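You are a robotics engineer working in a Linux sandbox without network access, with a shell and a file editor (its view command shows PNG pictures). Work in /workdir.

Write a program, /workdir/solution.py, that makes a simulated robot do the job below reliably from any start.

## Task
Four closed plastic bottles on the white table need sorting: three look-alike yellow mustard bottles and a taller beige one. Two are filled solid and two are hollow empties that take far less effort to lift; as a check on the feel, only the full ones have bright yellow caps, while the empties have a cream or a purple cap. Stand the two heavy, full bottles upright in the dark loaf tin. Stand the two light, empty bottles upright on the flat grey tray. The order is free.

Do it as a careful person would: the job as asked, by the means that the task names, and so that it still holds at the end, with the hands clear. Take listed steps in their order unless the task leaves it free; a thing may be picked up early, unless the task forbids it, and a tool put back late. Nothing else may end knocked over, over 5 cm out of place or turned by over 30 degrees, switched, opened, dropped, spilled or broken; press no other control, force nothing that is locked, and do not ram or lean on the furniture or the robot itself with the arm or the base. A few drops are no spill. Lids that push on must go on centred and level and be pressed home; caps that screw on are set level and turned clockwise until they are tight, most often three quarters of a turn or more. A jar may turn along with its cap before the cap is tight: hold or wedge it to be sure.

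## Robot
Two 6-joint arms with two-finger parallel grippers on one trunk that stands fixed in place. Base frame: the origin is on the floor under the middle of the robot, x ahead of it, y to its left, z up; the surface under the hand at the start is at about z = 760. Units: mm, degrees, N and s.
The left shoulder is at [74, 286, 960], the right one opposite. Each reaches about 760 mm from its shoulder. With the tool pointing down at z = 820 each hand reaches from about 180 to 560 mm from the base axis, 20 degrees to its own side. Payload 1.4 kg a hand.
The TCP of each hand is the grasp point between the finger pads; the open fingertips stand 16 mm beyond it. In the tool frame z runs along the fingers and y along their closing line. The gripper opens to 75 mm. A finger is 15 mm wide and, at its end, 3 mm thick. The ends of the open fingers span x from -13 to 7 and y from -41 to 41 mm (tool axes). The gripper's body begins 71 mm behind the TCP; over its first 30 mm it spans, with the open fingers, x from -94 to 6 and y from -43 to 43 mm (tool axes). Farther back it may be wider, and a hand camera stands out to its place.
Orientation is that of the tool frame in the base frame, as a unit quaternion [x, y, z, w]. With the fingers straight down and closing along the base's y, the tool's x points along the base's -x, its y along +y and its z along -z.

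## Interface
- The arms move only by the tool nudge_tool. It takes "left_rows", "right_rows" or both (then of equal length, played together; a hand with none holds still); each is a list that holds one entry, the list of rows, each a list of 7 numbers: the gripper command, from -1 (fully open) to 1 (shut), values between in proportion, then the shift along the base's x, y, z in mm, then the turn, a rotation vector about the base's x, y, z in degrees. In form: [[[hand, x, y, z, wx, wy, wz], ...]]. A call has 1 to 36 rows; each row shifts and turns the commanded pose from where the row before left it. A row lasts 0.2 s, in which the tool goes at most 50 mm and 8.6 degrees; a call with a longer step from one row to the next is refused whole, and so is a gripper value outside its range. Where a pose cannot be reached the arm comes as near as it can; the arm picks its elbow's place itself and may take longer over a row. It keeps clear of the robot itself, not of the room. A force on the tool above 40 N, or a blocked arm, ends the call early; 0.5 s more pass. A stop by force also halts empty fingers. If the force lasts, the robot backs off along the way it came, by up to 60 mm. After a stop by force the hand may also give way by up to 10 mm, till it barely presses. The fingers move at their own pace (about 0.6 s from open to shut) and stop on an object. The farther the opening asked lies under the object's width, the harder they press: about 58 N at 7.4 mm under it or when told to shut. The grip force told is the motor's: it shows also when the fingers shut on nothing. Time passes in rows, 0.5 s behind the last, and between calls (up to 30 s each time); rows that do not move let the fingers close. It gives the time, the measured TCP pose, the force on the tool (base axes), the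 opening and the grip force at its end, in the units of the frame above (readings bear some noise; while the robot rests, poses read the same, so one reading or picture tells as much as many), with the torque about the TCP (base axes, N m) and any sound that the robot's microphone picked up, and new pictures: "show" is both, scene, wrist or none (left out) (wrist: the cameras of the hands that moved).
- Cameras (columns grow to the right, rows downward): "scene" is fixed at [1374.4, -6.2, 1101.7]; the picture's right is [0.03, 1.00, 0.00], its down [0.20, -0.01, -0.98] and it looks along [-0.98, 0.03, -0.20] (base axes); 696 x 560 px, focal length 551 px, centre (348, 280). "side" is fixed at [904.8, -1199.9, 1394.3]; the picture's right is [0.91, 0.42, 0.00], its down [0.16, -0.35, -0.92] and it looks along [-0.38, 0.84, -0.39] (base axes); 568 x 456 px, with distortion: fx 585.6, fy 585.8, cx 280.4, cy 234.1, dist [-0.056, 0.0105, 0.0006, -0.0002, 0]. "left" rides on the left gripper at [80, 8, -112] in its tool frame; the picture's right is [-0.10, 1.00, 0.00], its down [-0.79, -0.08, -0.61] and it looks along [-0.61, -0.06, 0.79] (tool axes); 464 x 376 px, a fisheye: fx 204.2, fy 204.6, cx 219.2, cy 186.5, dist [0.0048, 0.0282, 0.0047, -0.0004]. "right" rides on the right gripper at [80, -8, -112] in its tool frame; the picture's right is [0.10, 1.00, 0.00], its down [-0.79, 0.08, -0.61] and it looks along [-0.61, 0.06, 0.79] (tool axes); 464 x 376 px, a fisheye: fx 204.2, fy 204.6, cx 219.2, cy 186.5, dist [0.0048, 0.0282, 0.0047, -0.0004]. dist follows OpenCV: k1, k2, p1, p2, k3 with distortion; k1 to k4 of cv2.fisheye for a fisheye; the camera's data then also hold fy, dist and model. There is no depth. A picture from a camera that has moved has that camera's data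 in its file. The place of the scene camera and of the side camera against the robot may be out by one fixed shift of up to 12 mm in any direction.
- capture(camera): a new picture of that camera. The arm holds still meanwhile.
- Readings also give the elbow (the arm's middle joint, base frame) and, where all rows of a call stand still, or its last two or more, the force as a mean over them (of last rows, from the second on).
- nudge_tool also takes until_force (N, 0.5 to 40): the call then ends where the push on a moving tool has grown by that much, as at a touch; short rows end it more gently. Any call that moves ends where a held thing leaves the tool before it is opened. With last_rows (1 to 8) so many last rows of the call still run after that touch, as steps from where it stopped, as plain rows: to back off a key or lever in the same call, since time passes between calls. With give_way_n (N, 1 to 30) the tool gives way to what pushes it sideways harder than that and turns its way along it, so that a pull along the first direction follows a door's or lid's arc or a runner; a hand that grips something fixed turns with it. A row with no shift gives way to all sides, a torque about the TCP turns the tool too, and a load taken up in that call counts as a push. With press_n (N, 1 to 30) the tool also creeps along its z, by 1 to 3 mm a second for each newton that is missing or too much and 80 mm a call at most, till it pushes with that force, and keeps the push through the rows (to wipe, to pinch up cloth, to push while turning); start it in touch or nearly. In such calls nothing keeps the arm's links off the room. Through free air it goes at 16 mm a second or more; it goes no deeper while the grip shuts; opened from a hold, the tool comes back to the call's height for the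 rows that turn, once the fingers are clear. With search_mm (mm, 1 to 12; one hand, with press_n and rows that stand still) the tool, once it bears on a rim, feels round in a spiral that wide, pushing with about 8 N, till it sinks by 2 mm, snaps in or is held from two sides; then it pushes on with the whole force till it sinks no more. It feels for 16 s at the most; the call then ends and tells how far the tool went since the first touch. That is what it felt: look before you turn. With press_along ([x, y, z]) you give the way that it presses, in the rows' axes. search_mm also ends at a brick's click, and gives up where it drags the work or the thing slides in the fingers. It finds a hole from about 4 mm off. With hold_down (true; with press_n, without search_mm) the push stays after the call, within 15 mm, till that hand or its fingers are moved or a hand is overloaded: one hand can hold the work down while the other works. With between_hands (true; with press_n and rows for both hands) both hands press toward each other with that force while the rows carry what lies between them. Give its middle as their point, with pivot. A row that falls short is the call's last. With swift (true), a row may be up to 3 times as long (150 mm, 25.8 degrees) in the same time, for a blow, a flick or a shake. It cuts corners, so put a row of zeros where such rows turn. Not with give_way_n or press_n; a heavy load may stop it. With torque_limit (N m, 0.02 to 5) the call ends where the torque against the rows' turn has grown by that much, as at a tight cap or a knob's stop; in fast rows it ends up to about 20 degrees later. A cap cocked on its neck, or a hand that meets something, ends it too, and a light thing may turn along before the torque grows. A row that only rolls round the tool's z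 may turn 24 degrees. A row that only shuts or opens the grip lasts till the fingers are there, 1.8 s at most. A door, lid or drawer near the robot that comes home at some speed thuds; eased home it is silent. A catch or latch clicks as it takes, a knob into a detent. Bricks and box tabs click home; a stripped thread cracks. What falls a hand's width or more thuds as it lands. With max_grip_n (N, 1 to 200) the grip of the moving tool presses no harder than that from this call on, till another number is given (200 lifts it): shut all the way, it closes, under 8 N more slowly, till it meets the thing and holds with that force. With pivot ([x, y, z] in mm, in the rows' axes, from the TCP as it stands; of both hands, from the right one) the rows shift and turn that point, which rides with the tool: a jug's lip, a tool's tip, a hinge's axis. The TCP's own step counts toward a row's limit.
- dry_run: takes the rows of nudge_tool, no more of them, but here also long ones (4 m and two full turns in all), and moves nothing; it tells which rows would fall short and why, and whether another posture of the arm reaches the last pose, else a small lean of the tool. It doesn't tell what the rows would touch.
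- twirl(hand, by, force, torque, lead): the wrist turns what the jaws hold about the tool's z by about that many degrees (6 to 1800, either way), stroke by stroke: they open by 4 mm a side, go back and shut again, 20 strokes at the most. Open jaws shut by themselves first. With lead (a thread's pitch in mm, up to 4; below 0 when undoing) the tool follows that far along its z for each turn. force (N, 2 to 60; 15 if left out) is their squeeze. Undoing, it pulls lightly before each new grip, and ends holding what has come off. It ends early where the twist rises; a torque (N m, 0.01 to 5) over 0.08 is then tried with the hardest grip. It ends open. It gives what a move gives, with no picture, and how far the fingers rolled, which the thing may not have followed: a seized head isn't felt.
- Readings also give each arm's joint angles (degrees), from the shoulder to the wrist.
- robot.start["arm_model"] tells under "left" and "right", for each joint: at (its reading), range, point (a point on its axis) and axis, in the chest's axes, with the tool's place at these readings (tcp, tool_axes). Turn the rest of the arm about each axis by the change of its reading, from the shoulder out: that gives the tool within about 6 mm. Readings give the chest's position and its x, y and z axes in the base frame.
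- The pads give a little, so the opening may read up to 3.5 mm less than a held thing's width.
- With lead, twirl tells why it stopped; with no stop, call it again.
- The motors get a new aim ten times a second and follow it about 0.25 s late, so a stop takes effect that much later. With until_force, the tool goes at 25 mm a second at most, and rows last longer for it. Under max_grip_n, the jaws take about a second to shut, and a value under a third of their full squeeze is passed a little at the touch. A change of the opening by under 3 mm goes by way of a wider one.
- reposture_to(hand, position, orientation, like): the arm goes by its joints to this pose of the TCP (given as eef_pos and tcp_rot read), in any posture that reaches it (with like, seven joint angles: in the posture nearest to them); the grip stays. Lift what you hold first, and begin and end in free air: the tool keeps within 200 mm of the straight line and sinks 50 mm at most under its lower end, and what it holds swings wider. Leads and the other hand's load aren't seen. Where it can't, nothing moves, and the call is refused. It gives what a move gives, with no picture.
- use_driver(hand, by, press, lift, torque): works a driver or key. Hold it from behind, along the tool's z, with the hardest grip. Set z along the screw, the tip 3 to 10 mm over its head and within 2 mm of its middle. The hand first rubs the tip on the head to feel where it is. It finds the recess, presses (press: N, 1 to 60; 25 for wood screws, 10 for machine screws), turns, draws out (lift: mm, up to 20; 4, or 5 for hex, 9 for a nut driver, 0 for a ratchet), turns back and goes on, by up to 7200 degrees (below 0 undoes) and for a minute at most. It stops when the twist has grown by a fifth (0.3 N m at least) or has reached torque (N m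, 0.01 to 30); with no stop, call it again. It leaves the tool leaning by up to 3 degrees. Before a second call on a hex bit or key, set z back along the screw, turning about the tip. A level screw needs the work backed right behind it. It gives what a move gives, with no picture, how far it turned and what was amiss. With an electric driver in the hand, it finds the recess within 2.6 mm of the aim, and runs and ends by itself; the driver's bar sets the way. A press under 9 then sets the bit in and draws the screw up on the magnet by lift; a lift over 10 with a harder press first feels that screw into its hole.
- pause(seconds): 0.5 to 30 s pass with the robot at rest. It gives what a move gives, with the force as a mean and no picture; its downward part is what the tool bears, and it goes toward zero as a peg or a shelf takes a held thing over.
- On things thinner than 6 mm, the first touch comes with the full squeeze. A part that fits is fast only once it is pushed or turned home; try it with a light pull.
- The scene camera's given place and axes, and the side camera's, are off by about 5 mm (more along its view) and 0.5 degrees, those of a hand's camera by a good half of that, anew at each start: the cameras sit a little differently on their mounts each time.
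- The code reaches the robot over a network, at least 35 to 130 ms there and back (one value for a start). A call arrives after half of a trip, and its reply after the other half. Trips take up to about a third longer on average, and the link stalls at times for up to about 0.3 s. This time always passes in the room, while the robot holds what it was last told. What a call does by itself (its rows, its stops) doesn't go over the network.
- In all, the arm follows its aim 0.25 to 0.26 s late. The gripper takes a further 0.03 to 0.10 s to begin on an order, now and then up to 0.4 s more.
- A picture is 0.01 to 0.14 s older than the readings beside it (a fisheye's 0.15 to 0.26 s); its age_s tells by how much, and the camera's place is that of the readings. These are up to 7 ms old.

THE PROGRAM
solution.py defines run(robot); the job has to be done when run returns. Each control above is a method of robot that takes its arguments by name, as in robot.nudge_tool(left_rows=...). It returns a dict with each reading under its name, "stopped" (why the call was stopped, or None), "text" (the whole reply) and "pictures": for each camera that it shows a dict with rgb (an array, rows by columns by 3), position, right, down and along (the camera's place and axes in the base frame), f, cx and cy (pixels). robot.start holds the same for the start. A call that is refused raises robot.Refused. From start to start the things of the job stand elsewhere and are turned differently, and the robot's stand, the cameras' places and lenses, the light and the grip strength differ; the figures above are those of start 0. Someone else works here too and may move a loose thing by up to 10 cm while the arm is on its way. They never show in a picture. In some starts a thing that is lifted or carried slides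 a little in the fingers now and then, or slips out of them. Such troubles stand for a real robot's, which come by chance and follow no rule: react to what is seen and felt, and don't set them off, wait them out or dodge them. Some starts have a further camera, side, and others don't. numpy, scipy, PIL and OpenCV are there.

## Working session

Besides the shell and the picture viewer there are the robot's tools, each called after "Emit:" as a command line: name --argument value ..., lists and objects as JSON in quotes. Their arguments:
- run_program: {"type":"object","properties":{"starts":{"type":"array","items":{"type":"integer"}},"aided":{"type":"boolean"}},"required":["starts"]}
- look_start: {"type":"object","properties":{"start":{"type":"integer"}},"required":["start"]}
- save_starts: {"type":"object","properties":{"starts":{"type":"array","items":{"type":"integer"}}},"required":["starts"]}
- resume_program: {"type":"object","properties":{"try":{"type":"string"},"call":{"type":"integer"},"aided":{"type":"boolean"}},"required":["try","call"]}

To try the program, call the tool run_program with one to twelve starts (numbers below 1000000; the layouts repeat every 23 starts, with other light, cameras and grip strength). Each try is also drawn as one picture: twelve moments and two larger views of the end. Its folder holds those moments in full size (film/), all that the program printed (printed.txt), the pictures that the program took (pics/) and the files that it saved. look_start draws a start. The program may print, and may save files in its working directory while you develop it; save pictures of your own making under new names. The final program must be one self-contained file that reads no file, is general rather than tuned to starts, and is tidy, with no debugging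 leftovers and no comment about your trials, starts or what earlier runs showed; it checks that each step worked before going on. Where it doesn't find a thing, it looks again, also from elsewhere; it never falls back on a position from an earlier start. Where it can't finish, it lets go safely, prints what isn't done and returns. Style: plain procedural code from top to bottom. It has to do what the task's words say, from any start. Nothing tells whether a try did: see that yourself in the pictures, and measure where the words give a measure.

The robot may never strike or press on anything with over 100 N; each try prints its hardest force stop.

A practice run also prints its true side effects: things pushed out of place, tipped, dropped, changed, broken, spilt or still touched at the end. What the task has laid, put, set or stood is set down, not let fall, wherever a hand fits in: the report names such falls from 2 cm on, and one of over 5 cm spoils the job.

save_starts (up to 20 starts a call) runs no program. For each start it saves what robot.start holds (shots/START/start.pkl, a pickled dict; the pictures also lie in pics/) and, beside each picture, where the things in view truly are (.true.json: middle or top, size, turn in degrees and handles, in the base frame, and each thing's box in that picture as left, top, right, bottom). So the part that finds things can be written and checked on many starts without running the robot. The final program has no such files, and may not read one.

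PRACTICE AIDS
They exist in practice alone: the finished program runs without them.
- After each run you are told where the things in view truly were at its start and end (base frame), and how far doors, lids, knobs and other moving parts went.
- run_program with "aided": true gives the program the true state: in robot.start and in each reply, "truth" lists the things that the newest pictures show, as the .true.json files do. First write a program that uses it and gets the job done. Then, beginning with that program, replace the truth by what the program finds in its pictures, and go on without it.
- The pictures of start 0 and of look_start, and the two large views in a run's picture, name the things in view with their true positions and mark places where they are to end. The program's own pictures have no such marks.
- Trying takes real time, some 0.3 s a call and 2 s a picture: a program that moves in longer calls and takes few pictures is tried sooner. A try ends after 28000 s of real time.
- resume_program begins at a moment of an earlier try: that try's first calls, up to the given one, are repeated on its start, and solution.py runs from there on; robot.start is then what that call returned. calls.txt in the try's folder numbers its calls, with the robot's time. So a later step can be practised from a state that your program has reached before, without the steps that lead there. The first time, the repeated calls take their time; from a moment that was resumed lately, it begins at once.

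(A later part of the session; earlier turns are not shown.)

```bash
cd /workdir/dev && cat p2_see.py
```

```text
# ---------------------------------------------------------------- pictures

def project(view, points):
    picture = view["picture"]
    x, y, z = np.moveaxis(to_local(view["pose"], points), -1, 0)
    k = picture.get("dist", np.zeros(5))
    if picture.get("model") == "fisheye":
        r = np.hypot(x, y) + 1e-9
        angle = np.minimum(np.arctan2(r, z), 1.6)
        scale = angle * np.polyval([k[3], k[2], k[1], k[0], 1], angle ** 2) / r
    else:
        z = np.maximum(z, 30)
        scale = np.polyval([k[4], k[1], k[0], 1], np.minimum((x * x + y * y) / z ** 2, 1.5)) / z
    return np.stack([picture["cx"] + picture["f"] * scale * x,
                     picture["cy"] + picture.get("fy", picture["f"]) * scale * y], -1)


def pixel_at(image, spots):
    columns = np.clip(np.rint(spots[..., 0]), 0, image.shape[1] - 1).astype(int)
    return image[np.clip(np.rint(spots[..., 1]), 0, image.shape[0] - 1).astype(int), columns]


def blend_at(image, spots):
    return cv2.remap(image, spots.astype(np.float32), None, cv2.INTER_LINEAR, borderMode=cv2.BORDER_REPLICATE)


def camera_pose(picture):
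    axes = np.array([picture["right"], picture["down"], picture["along"]]).T
    return pose(picture["position"], Rotation.from_matrix(axes).as_matrix())


def colour_maps(image):
    """For each colour, how well each pixel matches it; the table is (1, 1, 1) in the image."""
    red, green, blue = cv2.split(cv2.GaussianBlur(image, (0, 0), 0.6))
    green, blue = green / (red + 0.01), blue / (red + 0.01)
    yellow = ramp(blue, 0.56, 0.42) * ramp(green, 0.66, 0.73) * ramp(red, 0.15, 0.25)
    pale = ramp(blue, 0.92, 0.85) * ramp(blue, 0.42, 0.54) * ramp(green, 0.78, 0.84) * ramp(red, 0.35, 0.48)
    purple = ramp(green, 0.86, 0.76) * ramp(blue - green, 0, 0.08)
    plain = ramp(blue, 0.72, 0.82) * ramp(green, 0.84, 0.91)
    with_labels = np.zeros(red.shape, np.uint8)
    borders = cv2.findContours((yellow > 0.5).astype(np.uint8), cv2.RETR_EXTERNAL, cv2.CHAIN_APPROX_SIMPLE)[0]
    cv2.drawContours(with_labels, borders, -1, 1, -1)
    maps = {"yellow": yellow, "cap": np.minimum(yellow + pale, 1), "beige": np.minimum(pale + purple, 1),
            "purple": purple, "dark": plain * ramp(red, 0.62, 0.5), "rim": plain * ramp(red, 0.82, 0.62)}
    maps["mustard"] = np.maximum(yellow, with_labels)
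    maps["tall"] = maps["beige"] * (1 - maps["mustard"])
    maps["tin"] = maps["dark"] * ramp(blue, 0.8, 0.88)
    maps["tray"] = plain * ramp(red, 0.86, 0.72) * ramp(red, 0.34, 0.52) * ramp(blue, 0.86, 0.94)
    return maps


def guess_camera(world, view):
    """Set the view's camera to its likely pose, with the doubt in that."""
    camera = world[view["name"]]
    if view["name"] in HANDS:
        steps = fault_steps(view["name"], view["read"])
        tool = moved(view["read"], steps @ camera["faults"])
        T = tool @ camera["mount"]
        view["steps"] = carry_step(tool[:3, 3], T[:3, 3]) @ steps
        view.update(pose=T, guess=T, doubt=view["steps"] @ camera["doubt"] @ view["steps"].T)
    else:
        view.update(pose=camera["pose"], guess=camera["pose"], doubt=camera["doubt"])


def make_view(world, name, picture):
    """A picture with its camera's likely pose, its colour maps and the pixels that tell nothing."""
    view = {"name": name, "picture": picture}
    if name in HANDS:
        view["read"] = read_pose(world, name)
    guess_camera(world, view)
    rgb = picture["rgb"].astype(np.float32)
    height, width = rgb.shape[:2]
    blind = np.ones((height, width), np.uint8)
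    blind[2:-2, 2:-2] = 0
    if picture.get("model") == "fisheye":
        rows, columns = np.mgrid[:height, :width]
        blind[np.hypot(columns - width / 2, rows - height / 2) > width / 2 - 6] = 1
    if "white" not in world[name]:
        spots = project(view, np.mgrid[350:900:15, -450:600:15, TABLE:TABLE + 1].reshape(3, -1).T)
        cloth = pixel_at(rgb, spots[pixel_at(blind, spots) == 0])
        world[name]["white"] = np.median(cloth[cloth.min(1) >= np.percentile(cloth.min(1), 70)], 0)
    view["image"] = rgb / world[name]["white"]
    view["maps"] = colour_maps(view["image"])
    arms = np.zeros_like(blind)
    for hand in HANDS:
        middles, radii = arm_balls(hand, true_pose(world, hand), world["reading"][hand + "_opening"])
        ahead = to_local(view["pose"], middles)
        for spot, radius, place in zip(project(view, middles), radii, ahead):
            if norm(place) > radius + 35 and place[2] > 0:
                size = 1.15 * picture["f"] * (radius + 4) / norm(place)
                cv2.circle(arms, tuple(int(v) for v in spot), int(size), 1, -1)
    if name in HANDS:
        gap = np.array([[7, 1, 16], [7, -1, 16], [7, -1, -40], [7, 1, -40]]) * [1, world["reading"][name + "_opening"] / 2, 1]
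        cv2.fillConvexPoly(arms, project(view, to_base(true_pose(world, name), gap)).astype(np.int32), 0)
    view["blind"] = blind | cv2.dilate(arms & (view["maps"]["dark"] > 0.5), np.ones((5, 5), np.uint8))
    return view


def facing(view, thing):
    """Which faces of the thing's mesh look toward the camera, and how far off they are."""
    mesh = MESHES[thing["kind"]]
    rays = to_local(thing["pose"], view["pose"][:3, 3]) - mesh["middles"]
    return (rays * mesh["normals"]).sum(2) > 0, norm(rays, axis=2)


def render(view, things):
    """For each pixel, the index of the thing that it shows (-1 for none) and its distance."""
    corners, depths, owners = [np.zeros((1, 4, 2))], [[1e5]], [[-1]]
    for index, thing in enumerate(things):
        front, depth = facing(view, thing)
        if thing["kind"] in HOLLOW:
            depth[-1] += 300
        a = project(view, to_base(thing["pose"], MESHES[thing["kind"]]["points"]))
        b = np.roll(a, -1, 1)
        corners.append(np.stack([a[:-1], b[:-1], b[1:], a[1:]], 2)[front])
        depths.append(depth[front])
        owners.append(np.full(front.sum(), index))
    corners = np.rint(np.clip(np.concatenate(corners), -2000, 2000) * 8).astype(np.int32)
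    depths, owners = np.concatenate(depths), np.concatenate(owners)
    faces = np.zeros(view["blind"].shape, np.int32)
    for face in np.argsort(-depths)[1:]:
        cv2.fillConvexPoly(faces, corners[face], int(face), cv2.LINE_8, 3)
    return owners[faces], depths[faces]


def outline(view, thing):
    """Points of the thing's outline, their pixels, outward directions in the picture and colours."""
    mesh, T = MESHES[thing["kind"]], thing["pose"]
    V, N = mesh["points"], mesh["normals"]
    front, _ = facing(view, thing)
    k, j = np.nonzero(front != np.roll(front, 1, 1))
    m, n = np.nonzero(front[1:] != front[:-1])
    starts = to_base(T, np.r_[V[k, j], V[m + 1, n]])
    ends = to_base(T, np.r_[V[k + 1, j], mesh["next"][m + 1, n]])
    normals = np.r_[N[k, j] + N[k, j - 1], N[m, n] + N[m + 1, n]] @ T[:3, :3].T
    lengths = norm(project(view, starts) - project(view, ends), axis=1) + 1e-6
    run = np.cumsum(np.r_[0, lengths])
    marks = np.arange(0.001, run[-1], max(3.0, run[-1] / 400))
    i = np.searchsorted(run, marks) - 1
    points = starts[i] + ((marks - run[i]) / lengths[i])[:, None] * (ends - starts)[i]
    spots = project(view, points)
    tangents = project(view, points + 0.01 * (ends - starts)[i]) - spots
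    outward = tangents[:, ::-1] * [1, -1] / (norm(tangents, axis=1, keepdims=True) + 1e-12)
    outward *= np.sign(((project(view, points + normals[i]) - spots) * outward).sum(1))[:, None]
    return points, spots, outward, mesh["colours"][np.r_[k, m + front[m + 1, n]][i]]


def find_edges(view, things, reach):
    """For each thing's visible outline points: how far out the real edge lies, and how surely."""
    owner, depth = render(view, things)
    kinds = np.array([thing["kind"] for thing in things] + [""])
    found = []
    for index, thing in enumerate(things):
        points, spots, outward, colours = outline(view, thing)
        beyond = spots + 2 * outward
        seen = ((pixel_at(owner, spots - outward) == index) & (kinds[pixel_at(owner, beyond)] != thing["kind"])
                & (pixel_at(depth, beyond) > norm(points - view["pose"][:3, 3], axis=1))
                & (pixel_at(view["blind"], spots) == 0) & (colours != "shadow"))
        if not seen.any():
            continue
        points, spots, outward, colours = points[seen], spots[seen], outward[seen], colours[seen]
        steps = np.arange(-reach - 2, reach + 3)
        lines = spots[:, None] + steps[:, None] * outward[:, None]
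        match = np.zeros(lines.shape[:2])
        for colour in np.unique(colours):
            match[colours == colour] = blend_at(view["maps"][colour], lines[colours == colour])
        rgb = blend_at(view["image"], lines)
        slope = norm(rgb[:, 2:] - rgb[:, :-2], axis=2)
        before, here, after = slope[:, :-2], slope[:, 1:-1], slope[:, 2:]
        sure = (np.clip(match[:, :-4] - match[:, 4:], 0, 1) * (here >= before) * (here >= after)
                * (pixel_at(view["blind"], lines[:, 2:-2]) == 0))
        best = np.arange(len(points)), (sure * np.sqrt(here) * np.exp(-0.7 * (steps[2:-2] / reach) ** 2)).argmax(1)
        fine = 0.5 * (before - after) / np.minimum(before - 2 * here + after, -1e-6)
        found.append((index, points, spots, outward, steps[best[1] + 2] + np.clip(fine[best], -0.5, 0.5),
                      sure[best] * ramp(here[best], 0.03, 0.15)))
    return found


def fit(views, things, reaches=(12, 8, 5, 3, 3)):
    """Move things and cameras, each within its doubt of its guess, till outlines meet edges."""
    items = things + views
    stiffness = block_diag(*[inv(item["doubt"]) for item in items])
    for reach in reaches:
        rows, offsets, weights = [np.zeros((0, len(stiffness)))], [[]], [[]]
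        ties = np.eye(len(stiffness))
        for number, view in enumerate(views, len(things)):
            for index, thing in enumerate(things):
                if thing["hand"] == view["name"]:
                    thing["guess"] = view["pose"] @ thing["from camera"]
                    ties[6 * index:6 * index + 6, 6 * number:6 * number + 6] = -carry_step(
                        view["pose"][:3, 3], thing["pose"][:3, 3])
            for index, points, spots, outward, offset, weight in find_edges(view, things, reach):
                pull = np.stack([((project(view, points + 0.1 * axis) - spots) * outward).sum(1) * 10
                                 for axis in np.eye(3)], 1)
                row = np.zeros((len(points), len(stiffness)))
                for i, sign in ((index, 1), (number, -1)):
                    lever = points - items[i]["pose"][:3, 3]
                    row[:, 6 * i:6 * i + 6] = sign * np.c_[pull, np.radians(np.cross(lever, pull))]
                rows.append(row)
                offsets.append(offset)
                weights.append(weight)
        J, offsets, weights = np.concatenate(rows), np.concatenate(offsets), np.concatenate(weights)
        strain = np.concatenate([step_between(item["guess"], item["pose"]) for item in items])
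        change = np.zeros(len(stiffness))
        for scale in reach / np.array([1, 2, 3, 4]):
            trust = 0.5 * weights / (1 + ((offsets - J @ change) / scale) ** 2) ** 2
            normal = (J.T * trust) @ J + ties.T @ stiffness @ ties
            change = np.linalg.solve(normal, J.T @ (trust * offsets) - ties.T @ stiffness @ strain)
        for item, step in zip(items, change.reshape(-1, 6)):
            item["pose"] = moved(item["pose"], step)
    remaining = inv(normal).reshape(len(items), 6, len(items), 6)
    for number, item in enumerate(items):
        item["doubt left"] = remaining[number, :, number]


def support(views, things):
    """For each thing, how many points of its outline lie on a real edge, and how many are in sight."""
    hits, counts = np.zeros((2, len(things)))
    for view in views:
        for index, _, _, _, offset, weight in find_edges(view, things, 3):
            hits[index] += ((weight > 0.2) & (np.abs(offset) < 1.5)).sum()
            counts[index] += len(offset)
    return hits, counts


def aimed(view, things, reach=40):
    """The camera's pose, turned so that the things' silhouettes cover their colours as well as they can."""
    owner, _ = render(view, things)
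    overlap = 0
    for kind in set(thing["kind"] for thing in things):
        shape = np.isin(owner, [i for i, thing in enumerate(things) if thing["kind"] == kind]).astype(np.float32)
        evidence = np.pad((view["maps"][kind] - 0.3) * (view["blind"] == 0), reach).astype(np.float32)
        overlap += cv2.matchTemplate(evidence, shape - cv2.GaussianBlur(shape, (0, 0), 6), cv2.TM_CCORR)
    shift = np.arange(-reach, reach + 1)
    right, down = np.array(cv2.minMaxLoc(overlap - 0.02 * (shift ** 2 + shift[:, None] ** 2))[3]) - reach
    return view["pose"] @ pose([0, 0, 0], turn(np.degrees([down, -right, 0]) / view["picture"]["f"]))


# ---------------------------------------------------------------- finding things

CELL = 8
LEVELS = np.array([7, 18, 32, 46, 62, 85, 108, 130, 150, 175, 200, 232])
GRID = np.mgrid[130:1000:CELL, -760:860:CELL].transpose(1, 2, 0).astype(float)
# How far a pose may differ from its guess: three shifts, three turns.
UNKNOWN = covariance(60, 60, 0.05, 0.05, 0.05, 40)
RESTING = covariance(3, 3, 0.05, 0.05, 0.05, 3)
PINCHED = covariance(1, 1, 1.5, 1.5, 1.5, 1.5)
LOST = covariance(15, 15, 15, 4, 4, 4)


def build_stamps(kind):
    """Each way that a thing may stand: its pose at the origin and the cells that it fills."""
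    rings = np.array([ring[:5] for ring in RINGS[kind]], float)
    rings = rings[:rings[:, 0].argmax() + 1]
    half = int((max(rings[-1, 0], np.hypot(*rings[:, 1:3].max(0))) + CELL) / CELL)
    cells = np.mgrid[-half:half + 1, -half:half + 1].transpose(1, 2, 0) * CELL
    points = np.stack([np.dstack([cells, np.full(cells.shape[:2], TABLE + z)]) for z in LEVELS])
    stamps = []
    for T in [upright(0, 0, yaw) for yaw in range(0, 180, 10)]:
        p = to_local(T, points)
        a, b, radius = (np.interp(p[..., 2], rings[:, 0], rings[:, i]) for i in (1, 2, 4))
        filled = ramp(outside_oblong(p, a, b, radius), 4, -4) * (p[..., 2] > rings[0, 0] - 1) * (p[..., 2] <= rings[-1, 0])
        stamps.append((T, (filled / filled.sum()).astype(np.float32)))
    return stamps


STAMPS = {kind: build_stamps(kind) for kind in RINGS}


def search(views, kind, others):
    """The best pose for a thing of this kind beside the others, by the colours of its cells."""
    stamps = STAMPS[kind]
    levels = np.nonzero(sum(stamp for _, stamp in stamps).any((1, 2)))[0]
    points = np.stack([np.dstack([GRID, np.full(GRID.shape[:2], TABLE + z)]) for z in LEVELS[levels]])
    votes = np.zeros(points.shape[:3], np.float32)
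    kinds = np.array([other["kind"] for other in others] + [""])
    for view in views:
        maps = view["maps"]
        vote = 2 * maps[kind] - 1 + np.maximum(np.maximum(maps["mustard"], maps["tall"]) - maps[kind], 0)
        owner, depth = render(view, others)
        spots = project(view, points)
        hidden = pixel_at(depth, spots) < norm(points - view["pose"][:3, 3], axis=-1) - 10
        votes += pixel_at(vote * (view["blind"] == 0) * (kinds[owner] != kind), spots) * ~hidden
    votes[distance_to([other for other in others if other["kind"] not in HOLLOW], points) < 0] = -2
    best, found = -np.inf, None
    for T, stamp in stamps:
        score = sum(cv2.filter2D(layer, -1, stamp[level], borderType=cv2.BORDER_CONSTANT)
                    for layer, level in zip(votes, levels))
        cell = np.unravel_index(score.argmax(), score.shape)
        if score[cell] > best:
            best, found = score[cell], moved(T, np.r_[GRID[cell], 0, 0, 0, 0])
    return standing(others, kind, found)


def doubtful(views, things, share=0.55, needed=0):
    """Indices of the things with less than this share of their outline on edges, or with too few edge points."""
    hits, counts = support(views, things)
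    shares = (hits + 12) / (counts + 12)
    return [i for i in np.argsort(shares) if shares[i] < share or hits[i] < needed]


def astray(view, things):
    """Whether a hand's picture as a whole fails to match the things."""
    hits, counts = support([view], things)
    return view["name"] in HANDS and hits.sum() + 12 < 0.5 * (counts.sum() + 12)


def try_changes(views, things, number, changes):
    """Fit anew after each of these changes to one thing or view, and keep the outcome that finds the most edges."""
    best = -np.inf
    for change in changes:
        items = [dict(item) for item in things + views]
        items[number].update(change)
        fit(items[len(things):], items[:len(things)])
        hits, counts = support(items[len(things):], items[:len(things)])
        if (hits - 0.4 * counts).sum() > best:
            best, outcome = (hits - 0.4 * counts).sum(), items
    for item, fitted in zip(things + views, outcome):
        item.update(fitted)


def repair(views, things, needed=0):
    """Search anew for the things and the hand cameras that the pictures don't bear out."""
    fit(views, things, (20, 14, 8, 5, 3))
    for _ in range(2):
        for index in doubtful(views, things, needed=needed):
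            if not things[index]["hand"] and index in doubtful(views, things, needed=needed):
                found = search(views, things[index]["kind"], things[:index] + things[index + 1:])
                starts = [things[index]["pose"]] + [found @ pose([0, 0, 0], turn(yaw * UP)) for yaw in (0, 45, 90, 135)]
                try_changes(views, things, index, [{"pose": T, "guess": T, "doubt": UNKNOWN} for T in starts])
        for number, view in enumerate(views, len(things)):
            if astray(view, things):
                starts = [moved(view["guess"], shift) for shift in 15 * np.r_[np.eye(6)[:3], -np.eye(6)[:3], [[0] * 6]]]
                try_changes(views, things, number, [{"pose": aimed(dict(view, pose=T), things), "doubt": LOST}
                                                    for T in starts])


def find_all(views):
    """All six things from scratch, while the hands' cameras are still only roughly known."""
    things = []
    for kind in KINDS:
        found = search(views, kind, things)
        things.append({"kind": kind, "pose": found, "guess": found, "doubt": UNKNOWN, "hand": None, "tries": 0})
        if len(things) >= 3:
            for view in views:
                if view["name"] in HANDS:
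                    view["pose"] = aimed(view, things)
            fit(views, things, (12, 8, 5))
    repair(views, things, 60)
    return things


def read_caps(views, things):
    """Note how pale each mustard bottle's cap is: the share of blue in it."""
    owners = [render(view, things)[0] for view in views]
    for index, thing in enumerate(things):
        if thing["kind"] == "mustard":
            cap = to_base(thing["pose"], np.mgrid[-4:5:4, -4:5:4, 158:175:4].reshape(3, -1).T)
            samples = [thing.get("paleness", 0.42)]
            for view, owner in zip(views, owners):
                spots = project(view, cap)
                seen = (pixel_at(owner, spots) == index) & (pixel_at(view["blind"], spots) == 0)
                red, _, blue = pixel_at(view["image"], spots[seen]).T
                samples.extend(blue / (red + 0.01))
            thing["paleness"] = np.median(samples)


def calibrate_mount(camera, views):
    """Shift a hand camera on its mount till the open fingertips appear where its pictures show them."""
    lightest = np.max([view["image"][..., 0] for view in views], 0)
    view = dict(views[0], pose=camera["mount"])
    tips = FINGERTIP * [[1, 1, 1], [1, -1, 1]]
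    spots = project(view, tips)
    window = np.mgrid[-16:16:0.25, -14:24:0.25].T
    offsets = []
    for spot in spots:
        _, blobs = cv2.connectedComponents((blend_at(lightest, spot + window) < 0.47).astype(np.uint8))
        finger = (blobs == np.bincount(blobs[-1], blobs[-1] > 0).argmax()) & (blobs > 0)
        top = finger.any(1).argmax()
        if not 4 < top < 110 or finger[top + 3].sum() > 32:
            return
        offsets += [window[top + 3][finger[top + 3], 0].mean(), window[top, 0, 1] - 0.4]
    J = np.stack([(project(view, tips - axis) - spots).ravel() for axis in np.eye(3)], 1)
    shift = np.linalg.solve(J.T @ J + 0.08 * np.eye(3), J.T @ offsets)
    camera["mount"] = moved(camera["mount"], np.r_[shift, 0, 0, 0])
```

```bash
cd /workdir/dev && cat p3_look.py p4_plan.py
```

```text
# ---------------------------------------------------------------- keeping track

def new_world(robot):
    world = {"robot": robot, "reading": robot.start, "cameras": list(robot.start["pictures"]), "things": []}
    for name, picture in robot.start["pictures"].items():
        if name in HANDS:
            world[name] = {"mount": inv(read_pose(world, name)) @ camera_pose(picture), "faults": np.zeros(24),
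                           "doubt": FAULTS, "grip": OPEN, "load": 0.0, "held": None, "hold": np.eye(4)}
        else:
            world[name] = {"pose": camera_pose(picture), "doubt": covariance(9, 9, 9, 0.5, 0.5, 0.5)}
    return world


def take_view(world, name):
    return make_view(world, name, world["robot"].capture(camera=name)["pictures"][name])


def keep_camera(world, view):
    """Take over what a fit has told of a fixed camera's place or of an arm's faults."""
    camera = world[view["name"]]
    if view["name"] not in HANDS:
        camera.update(pose=view["pose"], doubt=covariance(0.3, 0.3, 0.3, 0.02, 0.02, 0.02))
        return
    tool, steps = view["pose"] @ inv(camera["mount"]), fault_steps(view["name"], view["read"])
    to_tool = carry_step(view["pose"][:3, 3], tool[:3, 3])
    before, after = steps @ camera["doubt"] @ steps.T, to_tool @ view["doubt left"] @ to_tool.T
    gain = camera["doubt"] @ steps.T @ inv(before)
    camera["faults"] = camera["faults"] + gain @ (step_between(view["read"], tool) - steps @ camera["faults"])
    camera["doubt"] = camera["doubt"] + gain @ (after - before) @ gain.T + FAULT_DRIFT


def judge_bottles(world):
    """Take the two bottles for full that feel heaviest, as far as they were lifted, and have the yellowest caps."""
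    def heaviness(bottle):
        return (bottle.get("weight", 2.7) - 2.7) / 2 + (0.42 - bottle.get("paleness", 0.62)) / 0.2

    for rank, bottle in enumerate(sorted(world["things"][2:], key=heaviness)):
        bottle["full"] = rank >= 2


def conclude(world, views):
    """Take over the outcome of a fit; tell whether the pictures of all cameras bear it out."""
    things = world["things"]
    steady = [view for view in views if not astray(view, things)]
    for view in steady:
        keep_camera(world, view)
    unsure = doubtful(views, things, 0.45)
    for index, thing in enumerate(things):
        thing["sure"] = index not in unsure
        if thing["hand"]:
            world[thing["hand"]]["hold"] = inv(true_pose(world, thing["hand"])) @ thing["pose"]
        else:
            thing["pose"] = standing(things, thing["kind"], thing["pose"])
    if not any(thing["hand"] for thing in things):
        read_caps(steady, things)
        judge_bottles(world)
    return not unsure and len(steady) == len(views)


def expect(world, views, looseness):
    """Put the cameras and the things where they should be if nothing has happened."""
    for view in views:
        guess_camera(world, view)
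    for thing in world["things"]:
        thing.update(pose=thing["before"], guess=thing["before"], doubt=RESTING, hand=None)
        for hand in HANDS:
            if world[hand]["held"] is thing:
                tool = true_pose(world, hand)
                T = tool @ world[hand]["hold"]
                to_foot = looseness * carry_step(tool[:3, 3], T[:3, 3])
                thing.update(pose=T, doubt=to_foot @ PINCHED @ to_foot.T, hand=hand)
                thing["from camera"] = inv(world[hand]["mount"]) @ world[hand]["hold"]


def has_moved(thing):
    step = step_between(thing["before"], thing["pose"])
    return not thing["hand"] and (norm(step[:3]) > 12 or norm(step[3:]) > 12)


def look(world):
    """Bring the world up to date from all cameras; tell whether all is clearly seen and nothing has moved."""
    things, views = world["things"], [take_view(world, name) for name in world["cameras"]]
    for thing in things:
        thing["before"] = thing["pose"]
    expect(world, views, 1)
    fit(views, things)
    if doubtful(views, things) or any(astray(view, things) for view in views):
        expect(world, views, 4)
        repair(views, things)
    return conclude(world, views) and not any(has_moved(thing) for thing in things)


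# ---------------------------------------------------------------- planning

HOVER = 65  # height over a grasp from which the open hand comes down
CARRY = 30  # height of a carried bottle over the table
ENTRY = {"tin": 92, "tray": 42, "table": CARRY}  # height over its spot from which a bottle comes down
SNUGNESS = {"tin": 2.5, "tray": 0.6, "table": 0.6}
RANDOM = np.random.default_rng(0)


def penalty(slack):
    """Small for ample slack (mm), 1 for none, and more for less."""
    room = np.maximum(slack, 0)
    return 0.9 * np.exp(-room / 10) + 0.1 * np.exp(-room / 35) - np.minimum(slack, 0) / 3


def arm_cost(world, hand, T, opening, obstacles, margin=0):
    """How near the arm comes to its joints' ends, to things and to the robot at tool poses T."""
    angles = solve_arm(hand, T)[0] - world[hand]["faults"][6:12]
    spare = np.minimum(angles - JOINT_LOW, JOINT_HIGH - angles) * [3, 3, 1.2, 3, 3, 3]
    middles, radii = arm_balls(hand, T, opening)
    other = HANDS[hand == "left"]
    other_middles, other_radii = arm_balls(other, true_pose(world, other), 75)
    to_other = (cdist(middles.reshape(-1, 3), other_middles) - other_radii).min(1).reshape(middles.shape[:-1])
    to_trunk = np.where(np.arange(len(radii)) < 14, middles[..., 0] - 70, 500)
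    gaps = np.min([distance_to(obstacles, middles), to_other - 15, to_trunk, middles[..., 2] - TABLE], 0) - radii
    return penalty(spare).sum(-1) + penalty(gaps.min(-1) - margin)


def body_points(bottle):
    return MESHES[bottle["kind"]]["points"][2::3, ::2].reshape(-1, 3)


def evolve(cost, low, high, count):
    """The numbers between low and high with the least cost, and that cost."""
    low, high = np.array(low, float), np.array(high, float)
    samples = np.r_[[(low + high) / 2], RANDOM.uniform(low, high, (4 * count, len(low)))]
    for generation in range(11):
        costs = cost(samples)
        elite = samples[np.argsort(costs)[:count // 10]]
        noise = RANDOM.normal(size=(9 * len(elite), len(low))) * (high - low) * 0.12 * 0.72 ** generation
        samples = np.r_[elite, np.clip(np.repeat(elite, 9, 0) + noise, low, high)]
    return elite[0], costs.min()


def place_for(world, bottle):
    return world["things"][1 if bottle["full"] else 0]


def waiting(world):
    """The bottles that don't yet stand where they belong."""
    return [bottle for bottle in world["things"][2:]
            if ground_under(world["things"], bottle["pose"]) != place_for(world, bottle)["kind"]]


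def stopover_for(world, bottle):
    """The part of the bare table from which a bottle is most easily taken to its place."""
    return {"kind": "table", "pose": upright(np.mean(world["band"]), 200 if bottle["full"] else -60, 0, -FLOOR)}


def grasp_poses(hand, bottle, swing, lean):
    """Tool poses with the fingertips round the cap, swung aside from the straight line from the shoulder."""
    x, y, z = bottle["pose"][:3, 3]
    heading = swing + np.degrees(np.arctan2(y - FOOT[hand][1], x - FOOT[hand][0]))
    beyond = np.interp(lean, [25, 40, 60, 90], [3, 5, 8, 13]) * (1.6 if bottle["kind"] == "tall" else 1)
    T = tool_pose(np.stack([x + beyond * np.cos(np.radians(heading)), y + beyond * np.sin(np.radians(heading)),
                            z + GRIP_HEIGHT[bottle["kind"]] + 0 * lean, heading, 0 * lean, lean], -1))
    return T @ pose(-FINGERTIP * [1, 0, 1], np.eye(3))


def spot_poses(numbers):
    """A standing bottle's poses in the frame of its place, for shifts along and across it and a turn."""
    return pose(numbers * [1, 1, 0] + FLOOR * UP, turn(numbers[..., 2:] * UP))


def spot_range(place):
    a, b, _ = HOLLOW[place["kind"]]
    return np.array([a - 40, b - 30, 200])


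def spot_cost(world, hand, bottle, place, spots, hold):
    """How awkward it is to stand the bottle on these spots of the place and to let go of it."""
    others = [thing for thing in world["things"] if thing is not bottle]
    T = place["pose"] @ spots
    tool, snugness = T @ inv(hold), SNUGNESS[place["kind"]]
    cost = sum(arm_cost(world, hand, raised(tool, height), 75, others)
               for height in (0, max(HOVER, ENTRY[place["kind"]])))
    foot = to_base(spots, MESHES[bottle["kind"]]["points"][2])
    cost += penalty(-snugness * outside_oblong(foot, *HOLLOW[place["kind"]]).max(-1))
    neighbours = [thing for thing in others if thing is not place]
    cost += penalty(0.8 * snugness * distance_to(neighbours, to_base(T, body_points(bottle))).min(-1))
    offset = T[..., :2, 3] - place["pose"][:2, 3]
    if place["kind"] == "table":
        return cost + 0.003 * norm(offset, axis=-1)
    for partner in waiting(world):
        if partner is not bottle and partner["full"] == bottle["full"]:
            approach = [150, partner["pose"][1, 3]] - place["pose"][:2, 3]
            cost += 0.6 * penalty(snugness * (2 * norm(offset, axis=-1) - 94))
            cost += 0.002 * (offset @ approach / norm(approach) + HOLLOW[place["kind"]][1])
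    return cost + 0.0003 * norm(offset, axis=-1)


def plan_transfer(world, hand, bottle, place):
    """The grasp, in the bottle's frame, that suits both its pick-up and its set-down, and its cost."""
    others = [thing for thing in world["things"] if thing is not bottle]

    def cost(numbers):
        swing, lean = numbers[:, 0], numbers[:, 1]
        grasp = grasp_poses(hand, bottle, swing, lean)
        return (sum(arm_cost(world, hand, raised(grasp, height), 75, others) for height in (0, HOVER))
                + spot_cost(world, hand, bottle, place, spot_poses(numbers[:, 2:]), inv(grasp) @ bottle["pose"])
                + 0.2 * ((lean - 48) / 35) ** 2 + 0.15 * (swing / 60) ** 2)

    reach = spot_range(place)
    numbers, least = evolve(cost, np.r_[-75, 28, -reach], np.r_[75, 88, reach], 400)
    return inv(bottle["pose"]) @ grasp_poses(hand, bottle, numbers[0], numbers[1]), least


def plan_spot(world, hand, place):
    """The best spot of the place for the bottle as the hand holds it, and its cost."""
    bottle, hold, reach = world[hand]["held"], world[hand]["hold"], spot_range(place)
    numbers, least = evolve(lambda numbers: spot_cost(world, hand, bottle, place, spot_poses(numbers), hold),
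                            -reach, reach, 300)
    return spot_poses(numbers), least


def plan_route(world, hand, goal):
    """Tool poses that lead to the goal clear of everything; a held bottle stays upright and low."""
    bottle = world[hand]["held"]
    obstacles = [thing for thing in world["things"] if thing is not bottle]
    straight = np.linspace(tool_numbers(true_pose(world, hand)), tool_numbers(goal), 4)
    blend = np.array([np.interp(np.linspace(0, 3, 31), range(4), corner) for corner in np.eye(4)]).T

    def corners(numbers):
        return straight + np.pad(numbers.reshape(-1, 2, 6), ((0, 0), (1, 1), (0, 0)))

    def cost(numbers):
        path = blend @ corners(numbers)
        T = tool_pose(path)
        toll = 0.06 + arm_cost(world, hand, T, 36 if bottle else 75, obstacles, 12)
        if bottle:
            points = to_base(T @ world[hand]["hold"], body_points(bottle))
            height = points[..., 2].min(-1) - TABLE
            toll += penalty(distance_to(obstacles, points).min(-1) - 10) + penalty(2 * (height - 18))
            toll += 0.003 * height + 0.005 * np.abs(path[..., 0] - np.clip(path[..., 0], *world["band"]))
        lengths = norm(np.diff(path, axis=1) * [1, 1, 1, 2, 2, 2], axis=2)
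        return ((toll[:, 1:] + toll[:, :-1]) * lengths).sum(1)

    reach = np.tile([220, 220, 200, 60, 0, 0 if bottle else 35], 2)
    return list(tool_pose(corners(evolve(cost, -reach, reach, 80)[0])[0, 1:]))
```

```bash
cd /workdir/dev && cat p5_job.py p9_debug.py mk.sh
```

```text
# ---------------------------------------------------------------- moving

# Tool poses of the left hand, high over everything: x, y, z, heading, roll, lean. The right hand's are mirrored.
PARK = [370, 380, 1130, -15, 0, 40]
VIEWPOINTS = [[380, 190, 1130, -10, 0, 38], [450, 150, 1150, 10, 0, 50], [340, 260, 1170, -30, 0, 48]]
AWKWARD = 2.5  # a plan that costs more is not carried out


def for_hand(hand, numbers):
    return tool_pose(np.multiply(numbers, [1, SIDE[hand], 1, SIDE[hand], SIDE[hand], 1]))


def on_cap(world, hand):
    return 28 < world["reading"][hand + "_opening"] < 42


def part_with(world, hand):
    """Note that the hand holds nothing any more, and that its bottle should stand under it."""
    arm = world[hand]
    arm["held"]["pose"] = standing(world["things"], arm["held"]["kind"], true_pose(world, hand) @ arm["hold"])
    arm.update(held=None, hold=np.eye(4), load=0.0)


def send(world, hand, steps, still=2):
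    """Play the steps and then hold still; tell whether nothing stopped the hand or slipped out of it."""
    rows = [[world[hand]["grip"]] + [float(value) for value in step] for step in list(steps) + [[0] * 6] * still]
    for first in range(0, len(rows), 36):
        try:
            world["reading"] = world["robot"].nudge_tool(**{hand + "_rows": [rows[first:first + 36]]}, show="none")
        except world["robot"].Refused as refusal:
            print("A move was refused:", refusal)
            return False
        if world[hand]["held"] and not on_cap(world, hand):
            print("A bottle has slipped out of the", hand, "hand.")
            part_with(world, hand)
            return False
        if world["reading"]["stopped"]:
            return False
    return True


def move(world, hand, waypoints, pace=30):
    """Go through true tool poses at this pace (mm a row), aiming off by what the load bends the arm."""
    path = [read_pose(world, hand)]
    for waypoint in waypoints:
        start, goal = path[-1], as_read(world, hand, waypoint)
        gap = step_between(start, goal)
        count = int(max(norm(gap[:3]), 5 * norm(gap[3:])) / pace) + 1
        path += list(tool_pose(np.linspace(tool_numbers(start), tool_numbers(goal), count + 1)[1:]))
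    aims = [moved(T, -sag(hand, T, world[hand]["load"])) for T in path]
    return send(world, hand, map(step_between, aims, aims[1:]))


def reach(world, hand, goal):
    """Move slowly to a true tool pose and make up for what friction leaves undone; tell whether it got there."""
    for _ in range(4):
        if not move(world, hand, [goal], 10):
            return False
        miss = step_between(true_pose(world, hand), goal)
        if norm(miss[:3]) < 2 and norm(miss[3:]) < 1.2:
            break
    return norm(miss[:3]) < 12


def travel(world, hand, goal):
    return move(world, hand, plan_route(world, hand, goal), 16 if world[hand]["held"] else 30)


def grip(world, hand, command):
    world[hand]["grip"] = command
    return send(world, hand, [], still=5)


def bear(world, hand, load):
    """Take up or give up a load without moving the hand."""
    change = sag(hand, read_pose(world, hand), world[hand]["load"] - load)
    world[hand]["load"] = load
    return send(world, hand, [change / 4] * 4)


def heft(world, hand):
    """The downward pull on the hand, or None; friction cancels between a move up and a move down."""
    forces = []
    for rise in (6, -6):
        if not send(world, hand, [[0, 0, rise, 0, 0, 0]] * 3, still=4):
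            return None
        forces.append(world["reading"].get(hand + "_mean force", world["reading"][hand + "_contact_force"])[2])
    return -np.mean(forces)


def home_in(world, hand, anchor, relative, heights):
    """Bring the tool, or what it holds, down by these heights to a pose on the anchor, looking at each."""
    arm = world[hand]
    for height in heights + heights[-1:] * 3:
        if not (reach(world, hand, raised(anchor["pose"] @ relative, height) @ inv(arm["hold"])) and look(world)):
            return False
        miss = step_between(true_pose(world, hand) @ arm["hold"], raised(anchor["pose"] @ relative, heights[-1]))
        if norm(miss[:3]) < 2.8 and norm(miss[3:]) < 2:
            return True
    return norm(miss[:3]) < 5 and norm(miss[3:]) < 5


def lift(world, hand):
    """Take the held bottle's weight and raise it straight up, clear of what it stands on or in."""
    bottle, tool = world[hand]["held"], true_pose(world, hand)
    T = tool @ world[hand]["hold"]
    rise = max(TABLE + ENTRY[ground_under(world["things"], T)] - T[2, 3], 0)
    return bear(world, hand, FULL_WEIGHT if bottle["full"] else EMPTY_WEIGHT) and reach(world, hand, raised(tool, rise))


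def clearance(world, hand):
    """The height of the held bottle's lowest point over what it will stand on."""
    kind, T = world[hand]["held"]["kind"], true_pose(world, hand) @ world[hand]["hold"]
    return to_base(T, MESHES[kind]["points"][1])[:, 2].min() - standing(world["things"], kind, T)[2, 3]


def set_down(world, hand):
    """Lower the held bottle and take its weight off the arm; tell whether it is seen to stand upright."""
    lowered = raised(true_pose(world, hand), -clearance(world, hand))
    if not (move(world, hand, [lowered], 4) and bear(world, hand, 0.0)):
        return False
    for tolerance in (1, 1.5, 2, 2.5, 3, 4):
        if not send(world, hand, [[0, 0, -(max(clearance(world, hand), 0) + 3) / 3, 0, 0, 0]] * 3):
            return False
        look(world)
        if clearance(world, hand) < tolerance:
            return tilt_of(world[hand]["held"]["pose"]) < 6
    return False


def let_go(world, hand):
    """Open the fingers and rise clear."""
    if world[hand]["held"]:
        part_with(world, hand)
    grip(world, hand, OPEN)
    clear = raised(true_pose(world, hand), HOVER + 5)
    if not reach(world, hand, clear):
        reach(world, hand, clear)


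# ---------------------------------------------------------------- the job

def survey(world):
    """Look at the table from one place after another till all six things are found; tell whether they are."""
    earlier = {hand: [make_view(world, hand, world["robot"].start["pictures"][hand])] for hand in HANDS}
    for viewpoint in VIEWPOINTS:
        views = []
        for hand in HANDS:
            for numbers in (viewpoint, PARK):
                move(world, hand, [for_hand(hand, numbers)])
                views.append(take_view(world, hand))
            calibrate_mount(world[hand], earlier[hand] + views[-2:])
        views += [take_view(world, name) for name in world["cameras"] if name not in HANDS]
        for view in views:
            guess_camera(world, view)
        world["things"] = find_all(views)
        if not doubtful(views, world["things"], 0.5, 60) and conclude(world, views):
            return True
    world["things"] = []
    return False


def choose_transfer(world):
    """The easiest next move of a bottle, by way of the table if need be: hand, bottle and grasp, or None."""
    for destination in (place_for, stopover_for):
        options = [(*plan_transfer(world, hand, bottle, destination(world, bottle)), hand, bottle)
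                   for bottle in waiting(world) for hand in HANDS]
        options = [option for option in options if option[1] < AWKWARD]
        if options:
            grasp, _, hand, bottle = min(options, key=lambda option: option[1] + 0.2 * option[3]["tries"])
            return hand, bottle, grasp
    return None


def pick_up(world, hand, bottle, grasp):
    """Take the bottle by its cap, lift it and weigh it against the empty hand."""
    bottle["tries"] += 1
    unladen = heft(world, hand) if travel(world, hand, raised(bottle["pose"] @ grasp, HOVER)) else None
    if unladen is None or not home_in(world, hand, bottle, grasp, [HOVER, 30, 0]):
        return
    if not (grip(world, hand, SHUT) and on_cap(world, hand)):
        return
    world[hand].update(held=bottle, hold=inv(true_pose(world, hand)) @ bottle["pose"])
    laden = heft(world, hand) if lift(world, hand) else None
    if laden is not None:
        bottle["weight"] = laden - unladen
        judge_bottles(world)


def deliver(world, hand):
    """Carry the held bottle to its place, or failing that to a stopover, and stand it there."""
    arm, bottle = world[hand], world[hand]["held"]
    for attempt in range(7):
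        look(world)
        place = place_for(world, bottle)
        spot, cost = plan_spot(world, hand, place)
        if cost > AWKWARD or attempt >= 5:
            place = stopover_for(world, bottle)
            spot, _ = plan_spot(world, hand, place)
        entry = ENTRY[place["kind"]]
        heights = [entry, 80, 40, 12] if place["kind"] == "tin" else [entry, 12]
        arrived = travel(world, hand, raised(place["pose"] @ spot, entry) @ inv(arm["hold"]))
        if arrived and home_in(world, hand, place, spot, heights) and set_down(world, hand):
            return
        if arm["held"]:
            lift(world, hand)
        if not arm["held"]:
            return
    set_down(world, hand)


def sort_bottles(world):
    """Move one bottle after another till none is left that can be moved, and end with both hands parked."""
    working = None
    for _ in range(16):
        choice = choose_transfer(world) if all(thing["sure"] for thing in world["things"]) else None
        if working and (choice is None or choice[0] != working):
            travel(world, working, for_hand(working, PARK))
            working = None
        elif choice is None:
            if all(thing["sure"] for thing in world["things"]) or not survey(world):
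                return
        if choice:
            working = choice[0]
            pick_up(world, *choice)
            if world[working]["held"]:
                deliver(world, working)
            let_go(world, working)
        look(world)
    if working:
        travel(world, working, for_hand(working, PARK))


def run(robot):
    world = new_world(robot)
    for hand in HANDS:
        x, y, z, heading, _, _ = tool_numbers(read_pose(world, hand))
        move(world, hand, [tool_pose([x, y, max(z, 1015), heading, 0, 3]), tool_pose([x, y, 1055, heading, 0, 14])])
    if survey(world):
        depths = [thing["pose"][0, 3] for thing in world["things"]]
        world["band"] = min(depths), max(depths)
        sort_bottles(world)
    if not world["things"]:
        print("Not done: the tray, the tin and four standing bottles can't all be made out.")
    for bottle in waiting(world):
        print(f"Not done: the {bottle['kind']} bottle at {bottle['pose'][:2, 3].round()} doesn't stand",
              "in the tin." if bottle["full"] else "on the tray.")


# ================= development logging
import pickle, time, traceback, os
np.set_printoptions(precision=1, suppress=True, linewidth=200)
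LOG = []
import builtins
_out = None
def dprint(*a):
    global _out
    if _out is None: _out = open('debug.txt', 'w')
    builtins.print(*a, file=_out, flush=True)
T0 = time.time()
class Spy:
    def __init__(s, robot):
        s.r = robot; s.start = robot.start; s.Refused = robot.Refused; s.n = 0
    def __getattr__(s, name):
        f = getattr(s.r, name)
        def g(**k):
            r = f(**k); s.n += 1; LOG.append((name, k, r))
            if name == 'nudge_tool':
                for h in HANDS:
                    if h + '_rows' in k:
                        rows = np.array(k[h + '_rows'][0])
                        odd = [l for l in r['text'].split('\n') if 'reach' in l or 'sound' in l]
                        dprint(f"      #{s.n} t{r['time']:.0f} {h[0]} g{rows[0,0]:.0f} n{len(rows)} d{rows[:,1:].sum(0)} p{r[h+'_eef_pos']} F{r.get(h+'_mean force')} op {r[h+'_opening']}", 'STOP ' + str(r['stopped']) if r['stopped'] else '', odd or '')
            return r
        return g
def brief(t):
    T = t['pose']; return f"{t['kind'][:4]}{'F' if t.get('full') else ''}({T[0,3]:.0f},{T[1,3]:.0f},{T[2,3]-TABLE:.1f};{yaw_of(T):.0f},{tilt_of(T):.1f})"
def short(v):
    if isinstance(v, dict): return brief(v) if 'kind' in v else ''
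    if isinstance(v, np.ndarray) and v.shape == (4, 4): return str(tool_numbers(v))
    if isinstance(v, (list, tuple)): return '[' + ' '.join(short(x) for x in v[:8]) + ']'
    if isinstance(v, float): return f'{v:.2f}'
    return str(v)[:60]
def traced(f):
    def g(*a, **k):
        dprint(f'> {f.__name__}', *[short(x) for x in a], f'[{time.time()-T0:.0f}s]')
        r = f(*a, **k)
        if r is not None: dprint(f'< {f.__name__}', short(r))
        return r
    return g
for _n in 'survey choose_transfer pick_up deliver set_down let_go home_in travel heft plan_spot repair lift'.split():
    if _n in globals(): globals()[_n] = traced(globals()[_n])
_try = try_changes
def try_changes(views, things, number, changes):
    b = brief(things[number]) if number < len(things) else views[number - len(things)]['name']
    _try(views, things, number, changes); dprint('   RELOCATE', b, '->', brief(things[number]) if number < len(things) else '')
_conclude = conclude
STATES = []
def conclude(world, views):
    things = world['things']; S = [support([v], things) for v in views]; h, c = np.sum(S, 0); n = world['robot'].n
    prior = {k: dict(world[k]) for k in world['cameras']}; seen = [dict(t) for t in things]
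    ok = _conclude(world, views)
    dprint(f'   look #{n}', '' if ok else 'UNSURE', ' '.join(f'{brief(t)}{a:.0f}/{b:.0f}' for t, a, b in zip(things, h, c)))
    for v, (a, b) in zip(views, S):
        if v['name'] in HANDS:
            M = inv(world[v['name']]['mount']); d = step_between(v['guess'] @ M, v['pose'] @ M)
            if norm(d) > 1 or v['pose'][2, 3] < 1150: dprint('        ', v['name'], f'{a.sum():.0f}/{b.sum():.0f}', 'news', d, 'tool', tool_numbers(v['pose'] @ M), 'slide %s' % step_between(prior[v['name']]['hold'], world[v['name']]['hold']) if world[v['name']]['held'] else '')
    tr = {}
    for e in LOG[-len(views):]:
        for t in e[2].get('truth', []):
            if t['name'].endswith(('bottle', 'tin', 'tray')): tr[t['name']] = t
    if tr: dprint('         TRUTH', ' '.join(f"{k[:5]}({t.get('centre', t.get('top'))},{t['yaw']},{t.get('tilt')})".replace('.0', '').replace(' ', '') for k, t in sorted(tr.items())))
    STATES.append((n, seen, [{k: v[k] for k in ('name', 'pose', 'guess')} for v in views], prior))
    return ok
_cal = calibrate_mount
def calibrate_mount(camera, views):
    b = camera['mount'][:3, 3].copy(); _cal(camera, views); dprint('   mount', camera['mount'][:3, 3] - b)
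_judge = judge_bottles
_last = [None]
def judge_bottles(world):
    _judge(world); w = [round(float(t.get('weight', 0)), 1) for t in world['things'][2:]]
    if w != _last[0]: dprint('   judge', w, [round(float(t.get('paleness', 0)), 2) for t in world['things'][3:]], [t['full'] for t in world['things'][2:]])
    _last[0] = w
_run = run
def run(robot):
    try: _run(Spy(robot))
    except Exception: print(traceback.format_exc()); dprint(traceback.format_exc())
    dprint('real time', time.time() - T0)
    pickle.dump((robot.start, LOG, STATES), open('log.pkl', 'wb'))
cd /workdir/dev; cat p1_head.py p2_see.py p3_look.py p4_plan.py p5_job.py > core.py
if [ "$1" = final ]; then cp core.py ../solution.py; else cat core.py p9_debug.py > ../solution.py; fi
python3 -c "import sys;sys.path.insert(0,'..');import solution" && wc -l core.py
```

```bash
cd /workdir/dev && cat t24.py; echo ------; cat t23.py; echo ------; cat rep.py; echo -----; cat draw.py; echo ----; cat t16.py; ls ../runs | head -50; df -h /workdir
```

```text
exec(open('t23.py').read().split("def one(r)")[0])
import copy
def one(r):
    L=load(r);w0,ok,sh=surveyed(L);rng=np.random.default_rng(int(r.split('/')[1])+int(sys.argv[1]));out=[]
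    n=L[2][1][0];goto(w0,L,n);robot=w0.pop('robot')
    def fresh():
        w=copy.deepcopy(w0);w['robot']=robot;return w
    ref=fresh();look(ref);h=min(HANDS,key=lambda h:true_pose(ref,h)[2,3])
    target=int(np.argmin([norm(t['pose'][:2,3]-true_pose(ref,h)[:2,3]) for t in ref['things']]))
    for k in [target,target,0,1,int(rng.integers(3,6)),-1]:
        w=fresh();side=rng.random()<.5
        if not side: w['cameras']=[c for c in w['cameras'] if c!='side']
        d=rng.uniform(15,100);a=rng.uniform(0,6.3);st=np.r_[d*np.cos(a),d*np.sin(a),0,0,0,rng.normal()*15]
        if k>=0: w['things'][k]['pose']=moved(w['things'][k]['pose'],st)
        else: st=rng.normal(size=6)*[12,12,12,2.5,2.5,2.5];w[h]['faults'][18:]+=st
        t0=time.time();ok=look(w)
        e=[norm(t['pose'][:3,3]-u['pose'][:3,3]) for t,u in zip(w['things'],ref['things'])]
        ey=[abs((yaw_of(t['pose'])-yaw_of(u['pose'])+90)%180-90) for t,u in zip(w['things'],ref['things'])]
        eh=norm(step_between(true_pose(w,h),true_pose(ref,h))[:3])
        bad=max(e)>4 or max(ey)>8 or eh>4 or not all(t['sure'] for t in w['things']) or [t['full'] for t in w['things'][2:]]!=[t['full'] for t in ref['things'][2:]]
        out.append(f"{'BAD' if bad else 'ok '} {r} k{k} side{side} {st} ret {ok} e{np.array(e)} y{max(ey):.0f} hand {eh:.1f} sure {[int(t['sure']) for t in w['things']]} {time.time()-t0:.0f}s")
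    return out
if __name__=='__main__':
    from multiprocessing import Pool
    A=sum(Pool(2).map(one,['8/%d'%s for s in range(8)]+['9/%d'%s for s in range(8,20)],1),[])
    print(len(A),np.mean([float(a.split()[-1][:-1]) for a in A]));print('\n'.join(a for a in A if a.startswith('BAD')))
------
exec(open('rep.py').read().split("if __name__")[0])
cv2.setNumThreads(1)
class Fake:
    def __init__(s,start): s.start=start;s.pics={}
    def capture(s,camera): return {'pictures':{camera:s.pics[camera]}}
def goto(w,L,n):
    start,LOG,_=L
    w['reading']=[e[2] for e in LOG[:n] if e[0]!='capture'][-1]
    for e in LOG[:n]:
        if e[0]=='capture': w['robot'].pics.update(e[2]['pictures'])
def surveyed(L):
    start,LOG,ST=L;w=new_world(Fake(start));views=[]
    early={h:[make_view(w,h,start['pictures'][h])] for h in HANDS}
    for i,e in enumerate(LOG[:ST[0][0]]):
        if e[0]=='capture': views.append(make_view(w,e[1]['camera'],e[2]['pictures'][e[1]['camera']]))
        else: w['reading']=e[2]
    for h in HANDS: calibrate_mount(w[h],early[h]+[v for v in views if v['name']==h])
    for v in views: guess_camera(w,v)
    w['things']=find_all(views);ok=not doubtful(views,w['things'],.5,60) and conclude(w,views)
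    h,c=support(views,w['things'])
    return w,ok,(h+12)/(c+12)
def one(r):
    L=load(r);t0=time.time();w,ok,sh=surveyed(L);t1=time.time()
    n=L[2][1][0];goto(w,L,n)
    before={h:true_pose(w,h) for h in HANDS};ok2=look(w)
    h=min(HANDS,key=lambda h:before[h][2,3])
    return f"{r} {ok} {(100*sh).astype(int)} {t1-t0:.0f}s | {ok2} {step_between(before[h],true_pose(w,h))} {time.time()-t1:.1f}s {[t['full'] for t in w['things'][2:]]}"
if __name__=='__main__':
    from multiprocessing import Pool
    for o in Pool(2).imap(one,['8/%d'%s for s in range(8)]+['9/%d'%s for s in range(8,20)]): print(o,flush=True)
------
import os,sys,pickle,glob,time
os.environ['OMP_NUM_THREADS']='1';os.environ['OPENBLAS_NUM_THREADS']='1'
exec(''.join(open('/workdir/dev/'+f).read() for f in ['p1_head.py','p2_see.py','p3_look.py','p4_plan.py','p5_job.py','draw.py']))
np.set_printoptions(precision=1,suppress=True,linewidth=200)
def load(run):
    return pickle.load(open(glob.glob("/workdir/runs/%03d_start%s/log.pkl"%(int(str(run).split("/")[0]),(str(run)+"/*").split("/")[1]))[0],'rb'))
def state(L,n):
    start,LOG,STATES=L
    n,things,vs,cams=[s for s in STATES if s[0]==n][0]
    idx=[i for i in range(n) if LOG[i][0]=='capture'][-len(vs):]
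    views=[];truth={}
    for i,v in zip(idx,vs):
        w={k:dict(c) for k,c in cams.items()}
        w['reading']=([start]+[e[2] for e in LOG[:i] if e[0]!='capture'])[-1]
        view=make_view(w,v['name'],LOG[i][2]['pictures'][v['name']]);view['pose']=v['pose'];view['guess']=v['guess'];views.append(view)
        for t in LOG[i][2].get('truth',[]): truth[t['name']]=t
    w['things']=[dict(t) for t in things];w['cameras']=list(cams);w['truth']=truth
    return w,views,w['things']
if __name__=='__main__':
    L=load(sys.argv[1]);ims=[]
    for a in sys.argv[2:]:
        n,_,names=a.partition(':')
        w,views,things=state(L,int(n))
        ims+=[draw(v,things,scale=2 if v['name'] in HANDS else 1.35) for v in views if not names or v['name'] in names]
    sheet(ims,'a.png')
-----
from PIL import Image
def draw(view, things, reach=3, scale=2):
    im=cv2.resize(view['picture']['rgb'],None,fx=scale,fy=scale,interpolation=cv2.INTER_CUBIC).copy()
    for t in things:
        _,sp,_,_=outline(view,t)
        for p in sp: cv2.circle(im,tuple(int(round((v+0.5)*scale-0.5)) for v in p),0,(0,0,255),-1)
    for index,points,spots,outward,offset,weight in find_edges(view,things,reach):
        for p,o,d,w in zip(spots,outward,offset,weight):
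            cv2.circle(im,tuple(int(round((v+0.5)*scale-0.5)) for v in p),1,(0,255,0) if w>0.2 and abs(d)<1.5 else (255,0,0),-1)
    return im
def sheet(ims,name,cols=2):
    h=max(i.shape[0] for i in ims);w=max(i.shape[1] for i in ims)
    rows=(len(ims)+cols-1)//cols
    S=np.zeros((h*rows,w*cols,3),np.uint8)
    for k,i in enumerate(ims): S[k//cols*h:k//cols*h+i.shape[0],k%cols*w:k%cols*w+i.shape[1]]=i
    Image.fromarray(S).save('/workdir/view/'+name)
----
exec(open('rep.py').read().split("if __name__")[0])
for r in sys.argv[1:]:
    start,LOG,STATES=load(r)
    last={};names=set();ev=[]
    grip={h:-1 for h in HANDS};cool=0
    for i,e in enumerate([('s',{},start)]+LOG):
        for h in HANDS:
            if h+'_rows' in e[1]: grip[h]=e[1][h+'_rows'][0][0][0]
        busy=max(grip.values())>0
        for t in e[2].get('truth',[]):
            if 'cap' in t['name']: continue
            k=(t['name'],'centre' in t);p=np.array(t.get('centre',t.get('top')))[:2];names.add(t['name'])
            if k in last and norm(p-last[k][0])>10 and not((busy or last[k][1]) and 'bottle' in t['name']): ev.append((i,t['name'],last[k][0],p))
            last[k]=(p,busy)
    print(r,ev)
print(names)
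003_start2
005_start2
006_start2
007_start2
008_start0
008_start1
008_start2
008_start3
008_start4
008_start5
008_start6
008_start7
009_start10
009_start11
009_start12
009_start13
009_start14
009_start15
009_start16
009_start17
009_start18
009_start19
009_start8
009_start9
Filesystem      Size  Used Avail Use% Mounted on
/dev/vda        252G  4.9G   77G   6% /
```

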